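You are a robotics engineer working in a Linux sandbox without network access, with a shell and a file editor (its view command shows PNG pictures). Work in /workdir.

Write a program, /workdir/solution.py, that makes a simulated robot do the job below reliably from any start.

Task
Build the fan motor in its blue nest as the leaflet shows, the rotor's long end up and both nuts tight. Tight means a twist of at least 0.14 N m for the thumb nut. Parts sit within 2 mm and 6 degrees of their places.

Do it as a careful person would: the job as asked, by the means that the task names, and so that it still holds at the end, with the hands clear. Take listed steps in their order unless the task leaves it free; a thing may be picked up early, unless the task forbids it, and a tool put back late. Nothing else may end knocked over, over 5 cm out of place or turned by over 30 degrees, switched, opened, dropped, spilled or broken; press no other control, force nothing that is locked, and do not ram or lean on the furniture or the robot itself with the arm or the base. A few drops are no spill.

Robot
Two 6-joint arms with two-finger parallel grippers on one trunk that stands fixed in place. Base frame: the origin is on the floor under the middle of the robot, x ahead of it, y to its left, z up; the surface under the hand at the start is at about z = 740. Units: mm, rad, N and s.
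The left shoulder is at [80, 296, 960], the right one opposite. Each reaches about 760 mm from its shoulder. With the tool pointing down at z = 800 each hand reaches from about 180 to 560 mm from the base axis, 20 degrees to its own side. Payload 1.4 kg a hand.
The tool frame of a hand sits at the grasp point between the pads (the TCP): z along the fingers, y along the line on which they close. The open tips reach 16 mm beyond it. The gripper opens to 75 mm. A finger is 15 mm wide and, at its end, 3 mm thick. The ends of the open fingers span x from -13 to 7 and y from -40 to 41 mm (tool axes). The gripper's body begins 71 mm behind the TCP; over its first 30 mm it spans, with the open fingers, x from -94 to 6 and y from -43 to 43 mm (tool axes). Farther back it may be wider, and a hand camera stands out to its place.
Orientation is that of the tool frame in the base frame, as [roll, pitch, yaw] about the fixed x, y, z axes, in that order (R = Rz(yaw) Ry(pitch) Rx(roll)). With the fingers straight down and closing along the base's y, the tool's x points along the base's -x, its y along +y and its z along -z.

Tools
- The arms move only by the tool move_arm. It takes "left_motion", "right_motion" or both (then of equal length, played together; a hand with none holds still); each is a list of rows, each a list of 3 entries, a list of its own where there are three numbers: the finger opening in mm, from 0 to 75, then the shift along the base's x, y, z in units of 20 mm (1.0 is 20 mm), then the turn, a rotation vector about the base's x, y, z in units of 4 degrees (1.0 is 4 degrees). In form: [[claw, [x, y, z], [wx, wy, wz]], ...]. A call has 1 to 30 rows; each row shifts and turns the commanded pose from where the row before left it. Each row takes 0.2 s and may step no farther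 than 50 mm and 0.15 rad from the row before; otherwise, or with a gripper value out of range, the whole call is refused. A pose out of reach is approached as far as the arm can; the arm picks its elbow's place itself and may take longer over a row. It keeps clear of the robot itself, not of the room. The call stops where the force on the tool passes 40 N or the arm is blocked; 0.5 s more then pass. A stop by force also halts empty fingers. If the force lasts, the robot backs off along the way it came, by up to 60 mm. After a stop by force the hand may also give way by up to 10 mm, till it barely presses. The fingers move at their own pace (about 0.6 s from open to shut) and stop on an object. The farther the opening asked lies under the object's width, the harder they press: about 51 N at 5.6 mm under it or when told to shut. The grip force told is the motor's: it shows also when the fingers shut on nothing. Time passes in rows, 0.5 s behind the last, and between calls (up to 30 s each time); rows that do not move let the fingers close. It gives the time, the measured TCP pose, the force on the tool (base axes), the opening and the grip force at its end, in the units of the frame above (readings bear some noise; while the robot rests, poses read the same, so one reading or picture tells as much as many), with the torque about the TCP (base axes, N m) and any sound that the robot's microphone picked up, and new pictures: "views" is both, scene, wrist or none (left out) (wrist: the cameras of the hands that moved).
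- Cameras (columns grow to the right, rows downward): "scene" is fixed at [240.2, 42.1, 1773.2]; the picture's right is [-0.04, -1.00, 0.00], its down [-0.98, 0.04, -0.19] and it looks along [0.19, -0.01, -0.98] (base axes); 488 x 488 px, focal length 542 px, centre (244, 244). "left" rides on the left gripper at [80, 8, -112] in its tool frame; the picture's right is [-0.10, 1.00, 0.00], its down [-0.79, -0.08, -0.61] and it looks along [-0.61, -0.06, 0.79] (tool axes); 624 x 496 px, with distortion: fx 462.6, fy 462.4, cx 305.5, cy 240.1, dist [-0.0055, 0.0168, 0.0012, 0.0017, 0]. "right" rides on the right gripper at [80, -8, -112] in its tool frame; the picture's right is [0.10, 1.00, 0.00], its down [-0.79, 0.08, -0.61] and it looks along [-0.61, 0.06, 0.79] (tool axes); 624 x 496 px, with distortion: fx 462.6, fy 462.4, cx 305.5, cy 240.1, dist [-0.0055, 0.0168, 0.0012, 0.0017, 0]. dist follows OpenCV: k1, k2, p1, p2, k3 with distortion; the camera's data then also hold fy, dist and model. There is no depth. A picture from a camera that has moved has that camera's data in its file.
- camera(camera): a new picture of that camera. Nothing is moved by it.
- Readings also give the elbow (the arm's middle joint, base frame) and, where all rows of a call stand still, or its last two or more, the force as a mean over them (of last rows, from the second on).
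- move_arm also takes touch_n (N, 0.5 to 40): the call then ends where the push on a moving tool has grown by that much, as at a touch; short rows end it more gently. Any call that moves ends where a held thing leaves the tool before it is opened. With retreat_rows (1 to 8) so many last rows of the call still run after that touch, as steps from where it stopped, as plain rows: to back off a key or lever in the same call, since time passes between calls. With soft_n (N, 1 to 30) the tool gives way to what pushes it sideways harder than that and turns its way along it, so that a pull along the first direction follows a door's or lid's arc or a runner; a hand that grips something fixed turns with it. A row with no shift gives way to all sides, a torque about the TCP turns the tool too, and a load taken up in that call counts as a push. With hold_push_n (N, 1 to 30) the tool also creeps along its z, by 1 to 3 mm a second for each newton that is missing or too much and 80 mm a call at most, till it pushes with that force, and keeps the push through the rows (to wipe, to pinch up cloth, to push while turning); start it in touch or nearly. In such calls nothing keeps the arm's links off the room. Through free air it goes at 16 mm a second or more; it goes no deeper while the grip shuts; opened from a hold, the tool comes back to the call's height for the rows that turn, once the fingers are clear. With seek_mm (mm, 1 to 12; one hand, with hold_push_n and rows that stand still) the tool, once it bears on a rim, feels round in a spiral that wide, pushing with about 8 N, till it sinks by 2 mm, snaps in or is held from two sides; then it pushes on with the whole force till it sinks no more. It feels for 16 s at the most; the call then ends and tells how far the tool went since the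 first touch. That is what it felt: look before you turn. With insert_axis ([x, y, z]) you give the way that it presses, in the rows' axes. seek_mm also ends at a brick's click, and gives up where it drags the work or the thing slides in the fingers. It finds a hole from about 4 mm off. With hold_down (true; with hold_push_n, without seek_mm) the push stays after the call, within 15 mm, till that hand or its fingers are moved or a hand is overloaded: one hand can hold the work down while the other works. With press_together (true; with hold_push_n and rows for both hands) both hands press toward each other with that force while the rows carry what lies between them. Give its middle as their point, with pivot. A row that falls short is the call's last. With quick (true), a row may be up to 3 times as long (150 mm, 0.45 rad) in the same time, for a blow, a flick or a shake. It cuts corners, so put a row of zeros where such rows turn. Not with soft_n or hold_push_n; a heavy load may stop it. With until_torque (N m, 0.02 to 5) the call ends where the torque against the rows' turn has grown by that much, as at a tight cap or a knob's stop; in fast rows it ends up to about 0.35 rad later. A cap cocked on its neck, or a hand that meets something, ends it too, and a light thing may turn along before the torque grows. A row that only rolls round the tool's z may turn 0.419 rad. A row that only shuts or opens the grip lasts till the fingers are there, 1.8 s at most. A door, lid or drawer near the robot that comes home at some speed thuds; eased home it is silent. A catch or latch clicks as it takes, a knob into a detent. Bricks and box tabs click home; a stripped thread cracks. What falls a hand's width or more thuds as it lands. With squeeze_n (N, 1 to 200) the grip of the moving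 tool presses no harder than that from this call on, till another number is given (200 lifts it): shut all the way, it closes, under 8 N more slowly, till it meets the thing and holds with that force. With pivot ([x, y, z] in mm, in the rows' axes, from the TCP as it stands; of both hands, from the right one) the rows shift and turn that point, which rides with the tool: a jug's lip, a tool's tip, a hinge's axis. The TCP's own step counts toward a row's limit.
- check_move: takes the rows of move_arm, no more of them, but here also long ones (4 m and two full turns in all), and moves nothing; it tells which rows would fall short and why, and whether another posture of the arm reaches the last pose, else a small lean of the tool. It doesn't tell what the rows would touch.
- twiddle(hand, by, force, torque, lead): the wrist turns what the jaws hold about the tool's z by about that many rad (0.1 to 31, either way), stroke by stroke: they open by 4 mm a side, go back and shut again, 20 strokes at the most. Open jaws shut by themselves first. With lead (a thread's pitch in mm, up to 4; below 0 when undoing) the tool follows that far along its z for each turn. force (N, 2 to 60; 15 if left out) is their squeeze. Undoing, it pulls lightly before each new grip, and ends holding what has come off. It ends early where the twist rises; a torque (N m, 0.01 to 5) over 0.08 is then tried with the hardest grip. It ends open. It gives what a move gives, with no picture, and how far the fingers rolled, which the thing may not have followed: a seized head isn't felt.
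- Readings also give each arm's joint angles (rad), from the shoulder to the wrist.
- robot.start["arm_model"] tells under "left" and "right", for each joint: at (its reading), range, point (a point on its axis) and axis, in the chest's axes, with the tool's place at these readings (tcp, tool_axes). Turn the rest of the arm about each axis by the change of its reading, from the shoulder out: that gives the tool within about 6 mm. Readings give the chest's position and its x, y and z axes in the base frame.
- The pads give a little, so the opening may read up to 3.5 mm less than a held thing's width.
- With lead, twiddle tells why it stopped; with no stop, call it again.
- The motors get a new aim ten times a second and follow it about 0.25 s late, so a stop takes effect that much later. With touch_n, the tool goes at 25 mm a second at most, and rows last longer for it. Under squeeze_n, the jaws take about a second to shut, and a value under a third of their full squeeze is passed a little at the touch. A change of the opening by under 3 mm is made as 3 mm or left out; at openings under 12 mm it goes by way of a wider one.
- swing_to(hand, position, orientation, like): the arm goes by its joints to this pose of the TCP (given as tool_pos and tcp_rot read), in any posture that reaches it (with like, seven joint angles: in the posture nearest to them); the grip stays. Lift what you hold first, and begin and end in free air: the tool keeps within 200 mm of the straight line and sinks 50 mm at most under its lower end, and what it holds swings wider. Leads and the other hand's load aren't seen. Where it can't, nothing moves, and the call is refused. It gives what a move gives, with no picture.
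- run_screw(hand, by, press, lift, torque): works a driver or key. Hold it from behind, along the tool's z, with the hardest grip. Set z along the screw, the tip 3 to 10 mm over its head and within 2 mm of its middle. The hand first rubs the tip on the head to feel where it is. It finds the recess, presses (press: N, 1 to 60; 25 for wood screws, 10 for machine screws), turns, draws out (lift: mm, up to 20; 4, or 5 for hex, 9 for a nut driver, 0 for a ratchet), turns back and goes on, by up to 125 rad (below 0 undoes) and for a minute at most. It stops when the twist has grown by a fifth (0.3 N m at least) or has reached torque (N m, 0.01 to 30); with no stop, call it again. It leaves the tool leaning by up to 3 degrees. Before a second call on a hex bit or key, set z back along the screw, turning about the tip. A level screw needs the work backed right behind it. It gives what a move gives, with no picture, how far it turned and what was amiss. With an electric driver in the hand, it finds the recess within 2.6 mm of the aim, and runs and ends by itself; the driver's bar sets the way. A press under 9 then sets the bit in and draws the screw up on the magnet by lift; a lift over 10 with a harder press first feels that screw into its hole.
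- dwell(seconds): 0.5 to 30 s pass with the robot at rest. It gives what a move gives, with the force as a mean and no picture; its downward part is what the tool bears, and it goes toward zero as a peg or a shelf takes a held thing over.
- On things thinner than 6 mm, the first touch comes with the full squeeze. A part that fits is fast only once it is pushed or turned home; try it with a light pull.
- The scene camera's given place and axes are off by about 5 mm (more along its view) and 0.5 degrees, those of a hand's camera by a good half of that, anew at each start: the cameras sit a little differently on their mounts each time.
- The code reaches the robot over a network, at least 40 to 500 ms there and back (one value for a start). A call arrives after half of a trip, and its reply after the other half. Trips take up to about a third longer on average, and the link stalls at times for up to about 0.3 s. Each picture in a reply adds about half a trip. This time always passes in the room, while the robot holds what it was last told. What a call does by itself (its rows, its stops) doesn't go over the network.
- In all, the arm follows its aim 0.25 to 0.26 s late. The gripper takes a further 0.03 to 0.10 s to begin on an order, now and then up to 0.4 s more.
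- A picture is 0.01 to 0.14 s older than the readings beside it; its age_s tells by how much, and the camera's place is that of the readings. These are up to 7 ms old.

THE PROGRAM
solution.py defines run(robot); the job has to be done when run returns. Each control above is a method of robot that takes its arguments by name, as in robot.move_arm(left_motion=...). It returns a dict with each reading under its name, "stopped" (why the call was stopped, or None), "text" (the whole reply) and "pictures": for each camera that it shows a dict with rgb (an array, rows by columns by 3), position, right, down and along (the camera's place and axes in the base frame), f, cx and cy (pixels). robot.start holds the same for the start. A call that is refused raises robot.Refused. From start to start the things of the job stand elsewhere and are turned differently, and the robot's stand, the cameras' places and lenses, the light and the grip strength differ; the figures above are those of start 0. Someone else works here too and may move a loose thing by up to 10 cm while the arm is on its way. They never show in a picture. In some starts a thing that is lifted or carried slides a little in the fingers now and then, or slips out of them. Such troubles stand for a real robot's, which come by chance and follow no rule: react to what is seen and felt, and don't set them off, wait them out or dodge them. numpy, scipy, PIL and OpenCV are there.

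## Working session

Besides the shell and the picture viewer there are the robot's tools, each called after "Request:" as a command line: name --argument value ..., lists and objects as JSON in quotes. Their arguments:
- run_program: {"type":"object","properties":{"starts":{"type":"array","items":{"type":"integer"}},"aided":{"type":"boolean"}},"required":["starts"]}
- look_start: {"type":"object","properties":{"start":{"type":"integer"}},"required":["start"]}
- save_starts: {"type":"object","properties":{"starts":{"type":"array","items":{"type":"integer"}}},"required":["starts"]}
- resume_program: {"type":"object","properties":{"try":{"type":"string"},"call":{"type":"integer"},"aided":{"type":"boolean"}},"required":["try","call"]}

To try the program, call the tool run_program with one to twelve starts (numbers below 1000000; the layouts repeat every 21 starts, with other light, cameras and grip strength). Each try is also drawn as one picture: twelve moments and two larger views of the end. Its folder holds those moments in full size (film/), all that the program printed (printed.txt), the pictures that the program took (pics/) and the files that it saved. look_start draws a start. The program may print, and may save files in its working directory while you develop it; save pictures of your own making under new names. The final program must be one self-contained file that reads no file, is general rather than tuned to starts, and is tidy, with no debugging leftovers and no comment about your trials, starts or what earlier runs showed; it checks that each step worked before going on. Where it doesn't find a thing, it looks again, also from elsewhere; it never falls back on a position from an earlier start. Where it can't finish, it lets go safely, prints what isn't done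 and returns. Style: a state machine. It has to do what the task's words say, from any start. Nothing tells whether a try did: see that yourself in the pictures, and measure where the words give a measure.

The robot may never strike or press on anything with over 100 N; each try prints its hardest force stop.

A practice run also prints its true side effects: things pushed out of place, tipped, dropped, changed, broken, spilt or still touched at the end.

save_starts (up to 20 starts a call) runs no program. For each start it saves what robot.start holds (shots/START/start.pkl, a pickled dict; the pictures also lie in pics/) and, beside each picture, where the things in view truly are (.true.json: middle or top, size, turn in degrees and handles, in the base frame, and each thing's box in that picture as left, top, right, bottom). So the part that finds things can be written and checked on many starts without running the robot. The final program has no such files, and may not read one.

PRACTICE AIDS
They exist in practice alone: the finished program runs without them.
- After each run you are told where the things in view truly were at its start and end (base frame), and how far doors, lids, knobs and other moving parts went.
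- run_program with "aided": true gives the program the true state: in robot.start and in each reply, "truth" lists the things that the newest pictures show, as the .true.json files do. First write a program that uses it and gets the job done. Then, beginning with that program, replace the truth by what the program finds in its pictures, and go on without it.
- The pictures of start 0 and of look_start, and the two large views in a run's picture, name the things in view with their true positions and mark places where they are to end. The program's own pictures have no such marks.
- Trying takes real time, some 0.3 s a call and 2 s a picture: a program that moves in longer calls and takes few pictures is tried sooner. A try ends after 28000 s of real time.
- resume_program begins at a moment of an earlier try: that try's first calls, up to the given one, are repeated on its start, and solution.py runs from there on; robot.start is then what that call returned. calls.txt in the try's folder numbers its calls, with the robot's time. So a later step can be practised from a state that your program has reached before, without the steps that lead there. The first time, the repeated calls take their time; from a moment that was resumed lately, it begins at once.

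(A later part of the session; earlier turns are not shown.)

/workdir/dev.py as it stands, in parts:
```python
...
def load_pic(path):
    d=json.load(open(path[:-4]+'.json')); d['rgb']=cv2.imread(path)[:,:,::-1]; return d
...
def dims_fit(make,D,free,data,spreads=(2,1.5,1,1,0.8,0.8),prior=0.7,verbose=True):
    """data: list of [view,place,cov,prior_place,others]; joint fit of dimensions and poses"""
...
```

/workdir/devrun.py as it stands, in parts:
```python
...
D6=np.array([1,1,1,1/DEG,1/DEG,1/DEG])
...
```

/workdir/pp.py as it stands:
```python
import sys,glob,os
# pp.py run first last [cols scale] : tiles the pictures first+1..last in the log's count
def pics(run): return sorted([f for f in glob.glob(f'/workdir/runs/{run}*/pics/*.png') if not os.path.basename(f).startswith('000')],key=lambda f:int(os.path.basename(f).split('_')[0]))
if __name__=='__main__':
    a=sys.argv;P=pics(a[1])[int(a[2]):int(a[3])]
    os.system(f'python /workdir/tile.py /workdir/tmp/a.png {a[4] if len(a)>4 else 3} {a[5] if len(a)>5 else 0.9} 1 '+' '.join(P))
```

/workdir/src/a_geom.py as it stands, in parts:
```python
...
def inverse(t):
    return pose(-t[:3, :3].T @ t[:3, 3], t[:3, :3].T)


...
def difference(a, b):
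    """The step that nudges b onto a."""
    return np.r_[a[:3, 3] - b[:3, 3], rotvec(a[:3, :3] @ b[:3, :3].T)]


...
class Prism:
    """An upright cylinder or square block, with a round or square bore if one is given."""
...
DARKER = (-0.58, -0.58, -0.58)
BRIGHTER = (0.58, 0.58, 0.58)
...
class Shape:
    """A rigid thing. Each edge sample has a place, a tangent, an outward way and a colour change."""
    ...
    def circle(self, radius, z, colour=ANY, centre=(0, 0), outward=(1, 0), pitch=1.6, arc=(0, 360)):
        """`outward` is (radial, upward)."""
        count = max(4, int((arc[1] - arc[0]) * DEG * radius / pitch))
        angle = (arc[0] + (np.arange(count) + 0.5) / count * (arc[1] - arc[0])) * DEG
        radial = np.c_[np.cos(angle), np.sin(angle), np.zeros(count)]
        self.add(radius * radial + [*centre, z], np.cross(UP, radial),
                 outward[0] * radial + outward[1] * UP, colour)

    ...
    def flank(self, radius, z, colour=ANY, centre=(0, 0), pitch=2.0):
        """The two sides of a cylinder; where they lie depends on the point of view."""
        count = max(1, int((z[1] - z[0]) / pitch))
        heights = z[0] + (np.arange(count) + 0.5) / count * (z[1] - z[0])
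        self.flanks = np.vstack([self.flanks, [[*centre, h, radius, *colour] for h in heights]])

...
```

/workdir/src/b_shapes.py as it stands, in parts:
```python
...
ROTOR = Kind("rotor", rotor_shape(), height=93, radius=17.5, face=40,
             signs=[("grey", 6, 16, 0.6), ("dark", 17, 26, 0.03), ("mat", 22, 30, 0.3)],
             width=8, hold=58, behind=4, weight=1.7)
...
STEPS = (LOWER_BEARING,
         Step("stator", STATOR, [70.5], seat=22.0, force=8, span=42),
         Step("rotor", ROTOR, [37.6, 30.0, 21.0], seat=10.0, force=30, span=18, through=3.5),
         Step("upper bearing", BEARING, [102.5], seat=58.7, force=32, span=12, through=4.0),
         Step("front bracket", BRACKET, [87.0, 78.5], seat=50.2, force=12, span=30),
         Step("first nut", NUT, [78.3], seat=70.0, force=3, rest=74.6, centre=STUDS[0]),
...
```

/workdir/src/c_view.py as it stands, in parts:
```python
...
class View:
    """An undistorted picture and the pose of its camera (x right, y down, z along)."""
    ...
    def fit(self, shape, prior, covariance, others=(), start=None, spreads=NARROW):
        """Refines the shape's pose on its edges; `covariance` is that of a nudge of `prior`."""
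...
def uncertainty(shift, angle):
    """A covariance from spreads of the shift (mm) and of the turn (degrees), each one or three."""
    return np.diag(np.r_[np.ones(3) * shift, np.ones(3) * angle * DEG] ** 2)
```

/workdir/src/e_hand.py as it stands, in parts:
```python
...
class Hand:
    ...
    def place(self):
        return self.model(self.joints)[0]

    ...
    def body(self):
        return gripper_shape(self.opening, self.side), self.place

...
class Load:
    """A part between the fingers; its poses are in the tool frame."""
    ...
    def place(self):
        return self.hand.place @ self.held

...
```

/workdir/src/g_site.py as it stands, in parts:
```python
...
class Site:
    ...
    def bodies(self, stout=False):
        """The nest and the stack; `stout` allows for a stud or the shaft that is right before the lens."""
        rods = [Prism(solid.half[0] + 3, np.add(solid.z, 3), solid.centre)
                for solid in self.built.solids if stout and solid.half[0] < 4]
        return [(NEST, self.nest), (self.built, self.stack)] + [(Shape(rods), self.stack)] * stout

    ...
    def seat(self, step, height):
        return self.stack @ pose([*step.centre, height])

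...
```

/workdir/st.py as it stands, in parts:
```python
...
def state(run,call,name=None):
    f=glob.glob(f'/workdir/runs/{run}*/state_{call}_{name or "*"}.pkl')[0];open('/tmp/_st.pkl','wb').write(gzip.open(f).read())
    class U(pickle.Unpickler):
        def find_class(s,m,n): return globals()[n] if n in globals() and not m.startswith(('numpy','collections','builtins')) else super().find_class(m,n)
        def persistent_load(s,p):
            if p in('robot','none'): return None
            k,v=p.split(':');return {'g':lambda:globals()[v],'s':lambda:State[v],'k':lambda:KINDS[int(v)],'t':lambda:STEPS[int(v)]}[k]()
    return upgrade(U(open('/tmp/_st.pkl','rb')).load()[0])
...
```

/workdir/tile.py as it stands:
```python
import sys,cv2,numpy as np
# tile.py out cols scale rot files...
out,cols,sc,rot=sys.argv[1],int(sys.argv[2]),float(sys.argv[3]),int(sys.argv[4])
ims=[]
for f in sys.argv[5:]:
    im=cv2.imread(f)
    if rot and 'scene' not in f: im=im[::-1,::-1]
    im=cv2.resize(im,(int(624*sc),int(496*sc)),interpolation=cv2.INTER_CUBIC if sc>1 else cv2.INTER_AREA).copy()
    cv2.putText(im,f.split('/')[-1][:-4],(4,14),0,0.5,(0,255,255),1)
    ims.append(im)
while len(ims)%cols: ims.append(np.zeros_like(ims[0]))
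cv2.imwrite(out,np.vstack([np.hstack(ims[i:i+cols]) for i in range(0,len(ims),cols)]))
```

View /workdir/tmp/a.png

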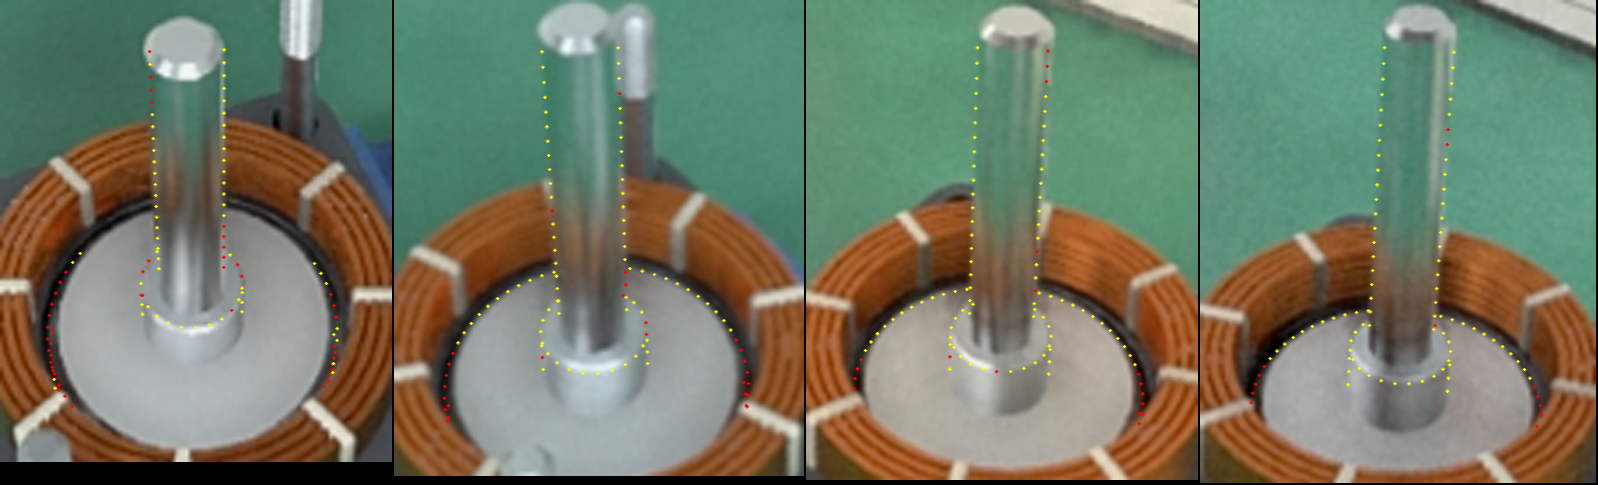

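```bash
cd /workdir && cat > a9.py <<'E'
from st import *
from pp import pics
data=[];held=[]
for d in sorted(glob.glob('runs/049*')+glob.glob('runs/050*')):
    run=d[5:];l=[l for l in open(f'runs/{run}/log.txt') if l.startswith('== ')];k=[i for i,x in enumerate(l) if x.startswith('== RELEASE rotor')]
    if not k: continue
    w=l[k[0]+2].split();c,p=int(w[4]),int(w[6])
    j=state(run,c,w[1]);h=j.hand;v=View(load_pic(pics(run)[p-1]));v.camera=h.place@h.mount
    pl=j.site.seat(STEPS[2],10);data.append([v,pl,uncertainty([.5,.5,.05],[1,1,1]),pl,[h.body(),*j.site.bodies()]])
    w=[x for x in l if x.startswith('== INSERT rotor')][0].split();c,p=int(w[4]),int(w[6]);h=state(run,c,w[1]).hand;v=View(load_pic(pics(run)[p-1]));v.camera=h.place@h.mount;held.append((v,h))
def make(D):
    s=Shape(ROTOR.shape.solids);s.circle(D['r'],D['z'],DARKER);s.circle(6,48.8);s.flank(3.8,(51,91))
    s.circle(D['rt'],D['zt'],outward=(1,1),pitch=.8);s.circle(D['rf'],D['zf'],outward=(.3,-1));return s
D=dims_fit(make,dict(r=17.,z=40,rt=3.4,zt=92.6,rf=6,zf=40),['r','z','rt','zt','rf','zf'],data)
def full(r,z,top):
    s = Shape([Prism(16.7, (20.4, 39.6)), Prism(5.6, (11, 48.5)), Prism(3.5, (0, 92))])
    s.circle(r, z, DARKER);s.circle(17.4, 36.8, DARKER, outward=(0.3, -1));s.circle(17.4, 23.0, BRIGHTER, outward=(0.3, -1));s.circle(17.4, 20.0, outward=(0.3, -1))
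    s.flank(17.4, (24, 36), BRIGHTER);s.circle(6.0, 48.8);s.flank(6.0, (42, 48));s.flank(3.8, (51, 91));s.flank(3.8, (1, 10))
    if top: s.circle(D['rt'],D['zt'],outward=(1,1),pitch=.8)
    return s
for a in ((17.6,39.9,0),(17.6,39.9,1),(17.3,40,1),(17.1,40,1)):
    S=full(*a);F=[v.fit(S,pl,uncertainty([.5,.5,2],[4,4,1]),o) for v,_,_,pl,o in data];G=[v.fit(S,h.load.place,Load.SNUG,[h.body()]) for v,h in held]
    print(a,np.sort([f.agreement for f in F])[[0,1,8]],'z',np.sort([f.place[2,3]-d[3][2,3] for f,d in zip(F,data)])[[0,8,-1]],'held',np.sort([f.agreement for f in G])[[0,8]],np.mean([difference(inverse(h.place)@f.place,h.load.held)*D6 for f,(v,h) in zip(G,held)],0))
E
python a9.py
```

```text
r=16.28(0.01)  z=41.68(0.04)  rt=2.96(0.01)  zt=93.49(0.04)  rf=6.04(0.03)  zf=41.68(0.06)
(17.6, 39.9, 0) [0.59 0.64 0.75] z [-1.98 -0.23  0.34] held [0.73 0.88] [-0.01 -0.01 -0.04  0.02 -0.03 -0.01]
(17.6, 39.9, 1) [0.69 0.69 0.77] z [-1.14 -0.2   0.25] held [0.73 0.88] [-0.07  0.01  0.19 -0.01 -0.02  0.01]
(17.3, 40, 1) [0.68 0.71 0.8 ] z [-0.74  0.06  0.52] held [0.72 0.89] [-0.19  0.03 -0.03 -0.03 -0.51  0.02]
(17.1, 40, 1) [0.69 0.7  0.81] z [-0.3   0.39  0.85] held [0.7  0.87] [-0.27  0.04 -0.13 -0.04 -0.73  0.02]
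```

```bash
cd /workdir && wc -l src/*.py && cat src/z_main.py
```

```text
   260 src/a_geom.py
   270 src/b_shapes.py
   149 src/c_view.py
    59 src/d_arm.py
   416 src/e_hand.py
   185 src/f_survey.py
   226 src/g_site.py
   591 src/z_main.py
  2156 total


# ---------------------------------------------------------------------------------------------
# The job, as a state machine
# ---------------------------------------------------------------------------------------------

PARKING = {"left": 30, "right": 0}  # headings (degrees) at which an idle arm waits
SCANS = ({"left": (6, -14, -34), "right": (22, 0)},
         {"left": (16, -4, -24, -44), "right": (44, 32, 11)})
CALIBRATION = ((0, 0, 340), (28, 8, 290), (-28, 8, 290), (0, -11, 300), (0, 17, 280))  # swing, tilt, distance
SLIDE = 0.4  # a load that bears on something slides outward by about this (mm)
NEAR = 1.5  # a load this near to a height has reached it (mm)
LIGHT, GENTLE, HARD = 2.0, 5.0, 33.0  # pushes (N)
COCKED = 4 * DEG
PECKS, RUBS = 7, 3
PITCH = 0.8  # of the studs' thread (mm)
LAST_TURNS = 2.4  # a nut this near to its seat is turned with the hardest grip (mm)
STOP_TWIST, TIGHT = 0.25, 0.2  # N m, with a margin over the 0.14 that is asked for
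TROUBLES = 9  # in one step, before giving up


class State(enum.Enum):
    FIND_NEST = enum.auto()
    CALIBRATE = enum.auto()
    SURVEY = enum.auto()
    PICK = enum.auto()
    SET_DOWN = enum.auto()
    INSERT = enum.auto()
    REGRIP = enum.auto()
    RELEASE = enum.auto()
    CHECK = enum.auto()
    PRESS = enum.auto()
    RUN_DOWN = enum.auto()
    TIGHTEN = enum.auto()
    NEXT_STEP = enum.auto()
    RECOVER = enum.auto()
    FINISH = enum.auto()
    GIVE_UP = enum.auto()
    END = enum.auto()


class Job:
    """Each state is the method of its name, which returns the next state or raises Trouble."""

    def __init__(self, robot):
        self.robot = robot
        self.hands = [Hand(robot, name) for name in ("left", "right")]
        self.hand = self.hands[0]
        self.site = self.plan = self.strokes = self.seen = None
        self.calibrated = False
        self.steps = list(STEPS)
        self.counts = collections.Counter()
        self.trouble = ""

    def run(self, state=State.FIND_NEST):
        while state is not State.END:
            enter(self, state)  #D
            try:
                self.counts[state] += 1
                state = getattr(self, state.name.lower())()
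            except (Trouble, self.robot.Refused) as trouble:
                trace("\nTROUBLE", state.name, trouble)  #D
                self.trouble = str(trouble)
                state = State.RECOVER if self.counts[State.RECOVER] < TROUBLES else State.GIVE_UP

    @property
    def step(self):
        return self.steps[0]

    # ----- getting about

    def park(self, hand):
        joints = hand.lookout(PARKING[hand.name] * DEG, 280)
        if np.abs(joints - hand.joints).max() > 0.05:
            self.leave(hand, joints)

    def leave(self, hand, joints, **options):
        """Goes to readings high above the bench."""
        hand.follow([*(self.site.route(hand, hand.model(joints)[0])[:1] if self.site else []), joints], **options)

    def use(self, hand):
        if hand is not self.hand:
            self.park(self.hand)
        self.hand = hand
        return hand

    def travel(self, target, **options):
        self.hand.follow(self.site.route(self.hand, target), **options)

    def rise(self):
        """Takes the fingers straight up, out from among the studs and parts."""
        hand = self.hand
        height = BENCH + self.site.top() + 6 - apply(hand.place, gripper_points(hand.opening))[:, 2].min()
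        if height > 3:
            hand.follow([hand.nearest(shifted(hand.place, height * UP))], pace=12)

    # ----- finding the way round

    def find_nest(self):
        for hand in self.hands:
            hand.find_mount()
            self.park(hand)
        nest = next((place for place in map(blue_patch, self.wide_views()) if place is not None), None)
        if nest is None:
            raise Trouble("the blue nest is not to be seen")
        self.site = Site(self.hands, nest)
        return State.CALIBRATE

    def wide_views(self):
        yield View(self.robot.camera(camera="scene")["pictures"]["scene"])
        for scan, hand in itertools.product(SCANS, self.hands):
            for heading in scan[hand.name]:
                self.use(hand).follow([hand.lookout(heading * DEG, 300)], look=True)
                yield hand.view()

    def calibrate(self):
        """Each hand looks at the nest from several sides and so learns where it truly is."""
        site, whole = self.site, NEST.joined(REAR)
        for hand in self.hands:
            self.use(hand)
            bearing, distance = hand.bearing_of(site.nest[:3, 3])
            tilt, found = np.clip((distance - 480) / 4.5, 12, 28) * DEG, 0
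            for swing, more, away in CALIBRATION:
                target = hand.sight(site.nest[:3, 3] + 10 * UP, bearing + swing * DEG, tilt + more * DEG, away)
                hand.follow([hand.nearest(shifted(target, UP * max(0, BENCH + 150 - target[2, 3])))], look=True)
                view = hand.view()
                start = view.locate(whole, site.nest, 28, [hand.body()])[0] if found else self.first_sight(view)
                fit = hand.measure(view, whole, site.nest, start=start, spreads=WIDE)
                trace("  cal", hand.name, round(fit.agreement, 2), fit.step * D6)  #D
                if fit.good(0.7):
                    hand.learn(fit, view)
                    found += 1
            if found < 3:
                raise Trouble(f"the {hand.name} hand does not see the nest well")
        self.calibrated = True
        return State.SURVEY

    def first_sight(self, view):
        """The nest in a picture of a hand that is not calibrated. The first hand settles how it is turned."""
        site, others, patch = self.site, [self.hand.body()], blue_patch(view)
        if patch is None:
            return view.locate(NEST, site.nest, 66, others)[0]
        guesses = [upright(view.eye + (patch[:3, 3] - view.eye) * scale, yaw_of(patch) + yaw * DEG)
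                   for scale in (0.93, 1, 1.07) for yaw in (-7, 0, 7, 83, 90, 97)]
        found = view.search(NEST, guesses, 18, others)[0]
        if self.hand is self.hands[0]:
            site.nest = site.home = site.stack = upright(site.nest[:3, 3], wrap(yaw_of(found), math.pi))
        return upright(found[:3, 3], yaw_of(site.nest) + wrap(yaw_of(found) - yaw_of(site.nest), math.pi))

    def survey(self):
        """Charts the bench anew, as things may have been moved, and plans the next move of a part."""
        site, kind = self.site, self.step.kind
        kinds = [step.kind for step in self.steps]
        chart = Chart(site.nest, site.bodies(), [other for other in KINDS if other in kinds])
        for scan, claw, radius in zip(SCANS, (4, OPEN), (280, 340)):
            for hand in (self.hand, site.other(self.hand)):
                other = site.other(self.use(hand))
                for heading in scan[hand.name]:
                    self.leave(hand, hand.lookout(heading * DEG, radius), claw=claw, look=True)
                    chart.add(hand.view(), hand.body(), other.spheres(other.joints))
            if len(chart.of_kind(kind)) >= kinds.count(kind):
                break
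        site.chart = chart
        trace("  chart", [(p.kind.name, *p.foot[:2].round().tolist()) for p in chart.parts])  #D
        if not chart.of_kind(kind):
            raise Trouble(f"no {kind.name} stands on the bench")
        self.park(self.hand)
        self.plan = site.plan(self.step, may_relay=self.counts[State.SET_DOWN] < 2)
        if self.plan is None:
            raise Trouble(f"no hand can bring the {kind.name} to its place")
        p = self.plan  #D
        trace("  plan", p.hand.name, round(p.cost, 1), p.part.foot, np.array([p.tilt, p.take, p.give]) / DEG, p.spot)  #D
        return State.PICK

    # ----- moving a part

    def pick(self):
        plan, hand = self.plan, self.use(self.plan.hand)
        kind, back = plan.part.kind, -level(plan.take)
        hand.attend(plan.part.place, uncertainty([6, 6, 0.1], [0.05, 0.05, 2 if kind.square else 0.01]))

        def grasp():
            turned = wrap(yaw_of(hand.subject) - plan.take, 90 * DEG) if kind.square else 0
            return kind.grasp(hand.subject[:3, 3], plan.take + turned, plan.tilt)

        def look(reach):
            view, others = hand.view(), self.site.bodies(stout=True)
            start = view.locate(kind.shape, hand.subject, reach, [hand.body(), *others])[0]
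            fit = hand.measure(view, kind.shape, None, others, start=start, spreads=WIDE)
            trace("  see", round(fit.agreement, 2), fit.step * D6, "miss", difference(hand.place, grasp()) * D6)  #D
            if not fit.good(0.62 if reach > 10 else 0.5):
                raise Trouble(f"the {kind.name} is no longer where it was")
            hand.learn(fit, view)

        self.travel(shifted(grasp(), 45 * UP + 20 * back), claw=OPEN, look=True)
        look(50)
        hand.go(shifted(grasp(), (26 if kind.square else 14) * UP + 3 * back), pace=16, claw=kind.claw, look=True)
        look(12)
        hand.go(shifted(grasp(), 3 * UP), pace=6, look=True)
        look(6)
        for attempt in range(4):
            tolerance = (0.9 if kind.hold < 5 else 1.5) + 0.25 * attempt
            if np.abs(difference(hand.place, grasp())[:3]).max() < tolerance:
                break
            hand.settle(grasp(), 0.8 * tolerance)
            look(4)
        else:
            raise Trouble(f"the fingers do not get round the {kind.name}")
        hand.grip(0, squeeze_n=HARDEST)
        self.take_up(kind, hand.subject)
        self.site.chart.parts = [part for part in self.site.chart.parts if part is not plan.part]
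        return State.INSERT if plan.spot is None else State.SET_DOWN

    def take_up(self, kind, place):
        """Lifts what the fingers have shut on a little, and makes sure of it."""
        hand = self.hand
        load = Load(hand, kind, place)
        trace("  closed", hand.opening, load.held[:3, 3])  #D
        if not load.is_there():
            raise Trouble(f"the fingers missed the {kind.name}")
        load.held[1, 3] = 0
        hand.load, hand.weight = load, kind.weight
        hand.go(shifted(hand.place, 22 * UP), pace=8, look=True)
        load.check(hand.view(), self.site.bodies(stout=True))
        trace(" at", load.held[:3, 3])  #D

    def holding(self, foot, square_to=None):
        """The tool's pose at which the load stands upright at `foot`, with the planned heading."""
        load = self.hand.load
        yaw = yaw_of(load.place) + self.plan.give - heading_of(self.hand.place)
        if square_to is not None and load.kind.square:
            yaw += wrap(yaw_of(square_to) - yaw, 90 * DEG)
        return upright(foot, yaw) @ inverse(load.held)

    def set_down(self):
        """Stands the load on a bare spot, to be taken anew from there."""
        hand, spot = self.hand, self.plan.spot
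        self.travel(self.holding(spot + 25 * UP), look=True)
        with contextlib.suppress(Trouble):
            hand.load.check(hand.view())
        hand.go(self.holding(spot + 6 * UP), pace=5)
        for depth in (0, 5, 10, 15):
            hand.go(self.holding(spot - depth * UP), pace=1.5, free=False)
            if hand.load.place[2, 3] > BENCH - depth + 5:
                break
        self.let_go(40)
        return State.SURVEY

    def let_go(self, rise):
        hand, kind = self.hand, self.hand.load.kind
        hand.weight = 0.0
        hand.ease()
        hand.load = None
        hand.grip(kind.release_claw())
        hand.go(shifted(hand.place, rise * UP), pace=10)

    # ----- fitting a part

    def offset(self):
        """Where the load's foot is: its distance from the line of its seat, and its height."""
        foot = apply(inverse(self.site.seat(self.step, 0)), self.hand.load.place[:3, 3])
        return float(np.linalg.norm(foot[:2])), float(foot[2])

    def in_line(self, height, aside=0.0):
        return self.holding(self.site.seat(self.step, height)[:3, 3] + aside, self.site.stack)

    def look_at_stack(self):
        """High over its first gate, a long part may leave the stack out of the picture."""
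        self.site.observe(self.hand, needed=self.offset()[1] < self.step.gates[0] + 22)

    def move_load(self, *heights, aside=0.0, look=True, **options):
        hand = self.hand
        route = [hand.fine(self.in_line(height, aside), hand.load.place[:3, 3]) for height in heights]
        hand.follow(route, look=look, **options)
        if look:
            self.look_at_stack()
        trace(" ->", np.array(heights), (difference(hand.place, self.in_line(0))[3:] / DEG).round(1),  #D
              apply(inverse(self.site.seat(self.step, 0)), hand.load.place[:3, 3]).round(1), hand.push[2] or "")  #D
        return self.offset()

    def insert(self):
        hand, site, step = self.hand, self.site, self.step
        site.attend(hand)
        self.travel(self.in_line(site.top() + HOVER + 3), look=True)
        self.look_at_stack()
        trace(" hover", self.offset())  #D
        self.descend(step.gates[0] + 3)
        for gate in step.gates:
            self.drive(gate + 3, GENTLE)
            self.pass_gate(gate, step.force if gate == step.gates[-1] else GENTLE)
        self.drive(step.rest, step.force)
        return State.REGRIP if step is LOWER_BEARING else State.RELEASE

    def descend(self, goal):
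        """Brings the load down in line through free air, looking on the way."""
        for _ in range(6):
            height = self.offset()[1]
            if height < goal + 2:
                return
            self.move_load(max(height - 28, goal + 7 * (height > goal + 16)), pace=7)
        raise Trouble(f"something holds the {self.step.name} up")

    def pass_gate(self, gate, most):
        """Sets the load on the rim and rubs it into line until it goes in; later tries feel round about."""
        step, hand = self.step, self.hand
        shallow = step.rest > gate - step.through
        inward = -SLIDE * level(hand.bearing_of(self.site.stack[:3, 3])[0])
        for peck in range(PECKS):
            if self.offset()[1] < gate - step.through:
                return
            aside, tolerance = 0.8 * level(2.4 * peck) * (peck > 1), 0.8 + 0.1 * peck
            if peck:
                hand.ease()
                self.move_load(gate + 7, aside=aside + inward, pace=3, look=False)
                self.move_load(gate + 3, aside=aside + inward, pace=2)
            off, height = self.move_load(gate + 1, gate - 3.5, aside=aside + inward, pace=1.5, free=False)
            for _ in range(RUBS):
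                if height > gate - step.through and (off > tolerance or height > gate + 0.5):
                    hand.push = -LIGHT * UP
                    off, height = self.move_load(height - 0.5, aside=aside, pace=1, free=False)
            in_mouth = height < gate - 0.7 or off < tolerance and height < gate + 0.5
            if in_mouth and (shallow or self.drive(gate - step.through - NEAR, most, LIGHT)):
                return
        raise Trouble(f"the {step.name} does not go in")

    def drive(self, goal, most, force=0.0):
        """Lowers the load where it is guided, with the push that a tight fit needs. Tells whether it got there."""
        hand, height = self.hand, self.offset()[1]
        force = max(force, -hand.push[2])
        while height > goal + NEAR and force <= most:
            hand.push, stride = -force * UP, 3 if force > 1.5 else 10
            target = max(goal - 1.5, height - stride)
            before, height = height, self.move_load(target, pace=stride / 3.5, free=False)[1]
            force = max(0.0, force + (2 if before - height < 1 else 0.3 * (height - target)))
        return height <= goal + NEAR

    def push_down(self, joints, force):
        """Presses down from these readings with a force that rises slowly, and takes it off again."""
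        hand, aims = self.hand, []
        for push in np.r_[np.linspace(-hand.push[2], force, 4 + int(force / 2.5))[1:], force, force]:
            hand.push = -push * UP
            aims.append(hand.aim_for(joints, 0))
        hand.play(aims, hand.claw)
        trace("  pushed", force, hand.reply[hand.name + "_ft_force"])  #D
        hand.ease()

    def regrip(self):
        """Takes the bearing anew by its upper edge, so that the fingers keep it square as they push it in."""
        hand, site, step, plan = self.hand, self.site, self.step, self.plan

        def grasp():
            return BEARING.grasp(site.seat(step, step.rest + 2.2)[:3, 3], plan.give, plan.tilt)

        self.push_down(hand.joints, 2 * GENTLE)
        self.let_go(2)
        for _ in range(4):
            site.observe(hand, [(BEARING.shape, site.seat(step, step.rest))])
            trace(" regrip", difference(hand.place, grasp()) * D6)  #D
            if np.abs(difference(hand.place, grasp())[:3] / [1.3, 1.3, 0.7]).max() < 1:
                break
            hand.settle(grasp(), 0.6)
        hand.grip(0)
        trace(" regripped", hand.opening)  #D
        if BEARING.is_held(hand.opening):
            self.push_down(hand.joints, HARD - 3)
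        hand.grip(BEARING.release_claw())
        return State.CHECK

    def release(self):
        hand, step = self.hand, self.step
        if step.kind is not NUT:
            hand.weight = 0.0
            self.push_down(hand.joints, min(HARD, 5 - hand.push[2]))
        self.let_go(max(10.0, self.site.top() + 8 - self.offset()[1] - step.kind.hold))
        return State.CHECK

    def find_on_stack(self, view, heights):
        """The step's part on the stack, at about one of the given heights, or None."""
        site, kind = self.site, self.step.kind
        others, spread = [self.hand.body(), *site.bodies()], uncertainty([0.5, 0.5, 2], [1, 1, 1] if kind.square else [4, 4, 1])
        fits = [view.fit(kind.shape, site.seat(self.step, height), spread, others) for height in heights]
        fit = max(fits, key=lambda found: found.agreement)
        trace(" on stack", round(fit.agreement, 2), fit.count, difference(fit.place, site.seat(self.step, 0)) * D6)  #D
        return fit.place if fit.good(0.62) else None

    def check(self):
        """Looks whether the part is home, and decides what it still needs."""
        hand, site, step = self.hand, self.site, self.step
        self.rise()
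        site.attend(hand)
        foot = site.seat(step, step.seat + step.kind.face)[:3, 3]
        bearing, distance = hand.bearing_of(foot)
        target = hand.sight(foot, bearing, np.clip((distance - 440) / 5, 10, 30) * DEG, 190)
        self.travel(shifted(target, UP * max(0, BENCH + OVER_ALL + 18 - target[2, 3])), claw=OPEN, look=True)
        view = site.observe(hand, [(step.kind.shape, site.seat(step, step.rest))], kept=0.3)
        self.seen = self.find_on_stack(view, np.arange(step.seat, step.gates[0] + 3, 2.5))
        if self.seen is None:
            return State.SURVEY
        foot = apply(inverse(site.seat(step, 0)), self.seen[:3, 3])
        if step.kind is NUT and foot[2] < step.gates[0] - step.through:
            return State.NEXT_STEP if self.counts["tight"] and foot[2] < step.seat + LAST_TURNS else State.RUN_DOWN
        pressed = self.counts[State.PRESS]
        is_home = foot[2] < step.seat + (1.9 if pressed else 1.2) and (lean_of(self.seen) < COCKED or pressed > 3)
        if is_home and (pressed or step.rest == step.seat):
            return State.NEXT_STEP
        if pressed < 4:
            return State.PRESS
        raise Trouble(f"the {step.name} does not go home")

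    def press(self):
        """Presses the part home with the fingertips; one that is cocked is pressed toward its high side."""
        hand, site, step, plan = self.hand, self.site, self.step, self.plan
        relative = inverse(site.stack) @ self.seen
        face, span = apply(relative, step.kind.face * UP), step.span
        if step is LOWER_BEARING and lean_of(relative) > COCKED:
            face, span = face - 8.5 * unit(relative[:3, 2] * [1, 1, 0]), 4

        def above(height):
            return pressing(apply(site.stack, face) + height * UP, plan.give, plan.tilt)

        clear = max(20.0, site.top() + 12 - relative[2, 3] - step.kind.face)
        self.travel(above(clear + 4), claw=step.span + 14)
        for height, claw in ((14, step.span + 14), (4, span)):
            hand.follow([hand.fine(above(height), site.stack[:3, 3])], pace=height, claw=claw, look=True)
            site.observe(hand, [(step.kind.shape, site.stack @ relative)])
            trace(" press", difference(hand.place, above(0)) * D6)  #D
        hand.settle(above(2), 1.3)
        trace(" press", difference(hand.place, above(0)) * D6)  #D
        joints = hand.fine(above(0), site.stack[:3, 3])
        hand.follow([joints], pace=1.5, free=False)
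        self.push_down(joints, min(HARD, 24 + 4 * self.counts[State.PRESS]))
        hand.go(above(10), pace=5)
        hand.go(above(clear), pace=12, claw=step.span + 14)
        return State.CHECK

    # ----- nuts

    def at_nut(self, heading):
        return turning(self.seen[:3, 3], heading, self.strokes.tilt)

    def strokes_for(self, way):
        """How many strokes take the nut this far down its thread."""
        return math.ceil(way / PITCH * 2 * math.pi / np.ptp(self.strokes.headings))

    def arc(self, headings):
        route, joints = [], self.hand.joints
        for heading in headings:
            joints = self.hand.joints_for(self.at_nut(heading), joints)[0]
            route.append(joints)
        return route

    def see_nut(self):
        """Measures the nut's height on its stud."""
        height = apply(inverse(self.site.stack), self.seen[:3, 3])[2]
        view = self.site.observe(self.hand, [(NUT.shape, self.seen)])
        place = self.find_on_stack(view, [height])
        if place is None:
            raise Trouble("the nut does not show on its stud")
        height = apply(inverse(self.site.stack), place[:3, 3])[2]
        self.seen = self.site.seat(self.step, height)
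        trace("  yaw", [t["yaw"] for t in self.robot.truth or [] if t["name"] == "thumb nut" and t["centre"][2] > 800], end="")  #D
        return height

    def grip_nut(self, squeeze):
        hand = self.hand
        hand.settle(self.at_nut(self.strokes.headings[0]), 1.6)
        trace("  nut miss", difference(hand.place, self.at_nut(self.strokes.headings[0]))[:3])  #D
        hand.grip(0, squeeze_n=squeeze)
        if abs(hand.opening - NUT.width + 1) > 3.5:
            raise Trouble("the fingers missed the nut")

    def turn_back(self):
        """Lets the nut go, swings back to the beginning of a stroke and tells the nut's height."""
        hand, headings = self.hand, self.strokes.headings
        hand.ease()
        hand.grip(NUT_CLAW)
        back = [heading for heading in headings[:0:-1] if heading > heading_of(hand.place)]
        hand.follow(self.arc([*back, headings[0]]), look=True)
        return self.see_nut()

    def run_down(self):
        """Starts the nut on its thread and turns it most of the way down, with a light grip."""
        site, step = self.site, self.step
        self.counts["tight"] = 0
        self.park(self.hand)
        self.strokes = site.strokes(step)
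        if self.strokes is None:
            raise Trouble("no hand can turn the nut")
        hand, headings = self.use(self.strokes.hand), self.strokes.headings
        trace("  strokes", hand.name, np.array([self.strokes[1], headings[0], headings[-1]]) / DEG)  #D
        site.attend(hand)
        middle = headings[len(headings) // 2]
        self.travel(shifted(self.at_nut(middle), 38 * UP), claw=NUT_CLAW, look=True)
        self.see_nut()
        hand.go(shifted(self.at_nut(middle), 12 * UP), pace=10, look=True)
        self.see_nut()
        hand.go(self.at_nut(middle), pace=4)
        hand.follow(self.arc([heading for heading in headings if heading < middle]), look=True)
        self.see_nut()
        heights, patience = [self.turn_back()], self.strokes_for(1.4)
        while heights[-1] > step.seat + LAST_TURNS:
            if len(heights) > patience and heights[-1 - patience] - heights[-1] < 0.3:
                raise Trouble("the nut does not run down")
            self.grip_nut(14)
            hand.push = -1.0 * UP * (heights[-1] > step.rest - 0.6)
            hand.follow(self.arc(headings[1:]), pace=32, free=False)
            trace("  turned", hand.opening, round(hand.twist(self.seen[:3, 3]), 2), difference(hand.place, self.at_nut(headings[-1])) * D6)  #D
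            heights.append(self.turn_back())
        return State.TIGHTEN

    def feel_twists(self):
        """Turns a little way in steps, and yields the twists that are read once the play is taken up."""
        for angle in range(5, 38, 4):
            self.hand.follow(self.arc([self.strokes.headings[0] - angle * DEG]), pace=14, free=False)
            if angle > 5:
                trace(" felt [%.2f]" % self.hand.twist(self.seen[:3, 3]))  #D
                yield self.hand.twist(self.seen[:3, 3])

    def tighten(self):
        """Turns on until the twist has stopped the hand twice, and measures it against that of the empty hand."""
        hand, idle, stops = self.hand, np.mean(list(self.feel_twists())), 0
        for _ in range(self.strokes_for(LAST_TURNS + 2) + 6):
            self.turn_back()
            self.grip_nut(HARDEST)
            if stops < 2:
                hand.follow(self.arc(self.strokes.headings[1:]), pace=28, free=False, until_torque=STOP_TWIST)
                stops = stops + 1 if hand.reply["stopped"] else 0
            elif any(twist - idle > TIGHT for twist in self.feel_twists()):
                break
            else:
                stops = 1
        else:
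            raise Trouble("the nut does not come tight")
        self.counts["tight"] = 1
        hand.ease()
        hand.grip(NUT_CLAW)
        return State.CHECK

    # ----- between the steps

    def next_step(self):
        step = self.steps.pop(0)
        self.site.built = self.site.built.joined(step.kind.shape, (*step.centre, step.seat))
        self.site.mishaps.clear()
        self.counts.clear()
        return State.SURVEY if self.steps else State.FINISH

    def recover(self):
        """Gets the hand clear, and takes up the step again from what is then seen."""
        hand, plan = self.hand, self.plan
        hand.ease()
        if not self.calibrated:
            return State.FIND_NEST
        self.site.mishaps.append((hand, hand.place))
        if hand.load and hand.load.is_there():
            off, height = self.offset()
            if off < 3 and height < self.step.gates[-1] - self.step.through:
                return State.RELEASE
            hand.go(shifted(hand.place, 8 * UP), pace=4)
            if self.counts[State.INSERT] % 2 and plan.spot is None and not self.counts[State.GIVE_UP]:
                return State.INSERT
            plan.give, plan.spot = self.site.free_spot(hand, hand, plan.part, plan.tilt) or (plan.take, plan.part.foot)
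            return State.SET_DOWN
        hand.load, hand.weight = None, 0.0
        if hand.claw == 0:
            hand.grip(min(OPEN, hand.opening + 6), squeeze_n=HARDEST)
        return State.CHECK

    def finish(self):
        for hand in self.hands:
            self.park(hand)
        print("The motor is built and both nuts are tight.")
        return State.END

    def give_up(self):
        """Leaves a held part standing safely, takes the hands clear and tells what is left to do."""
        print(f"Not done: {', '.join(step.name for step in self.steps)}. Last trouble: {self.trouble}.")
        try:
            state = self.recover()
            if state in (State.RELEASE, State.SET_DOWN):
                getattr(self, state.name.lower())()
            if self.calibrated:
                self.rise()
            self.park(self.hand)
        except (Trouble, self.robot.Refused) as trouble:
            print(f"The {self.hand.name} hand stays where it is: {trouble}.")
        return State.END


def run(robot):
    Job(robot).run()
```

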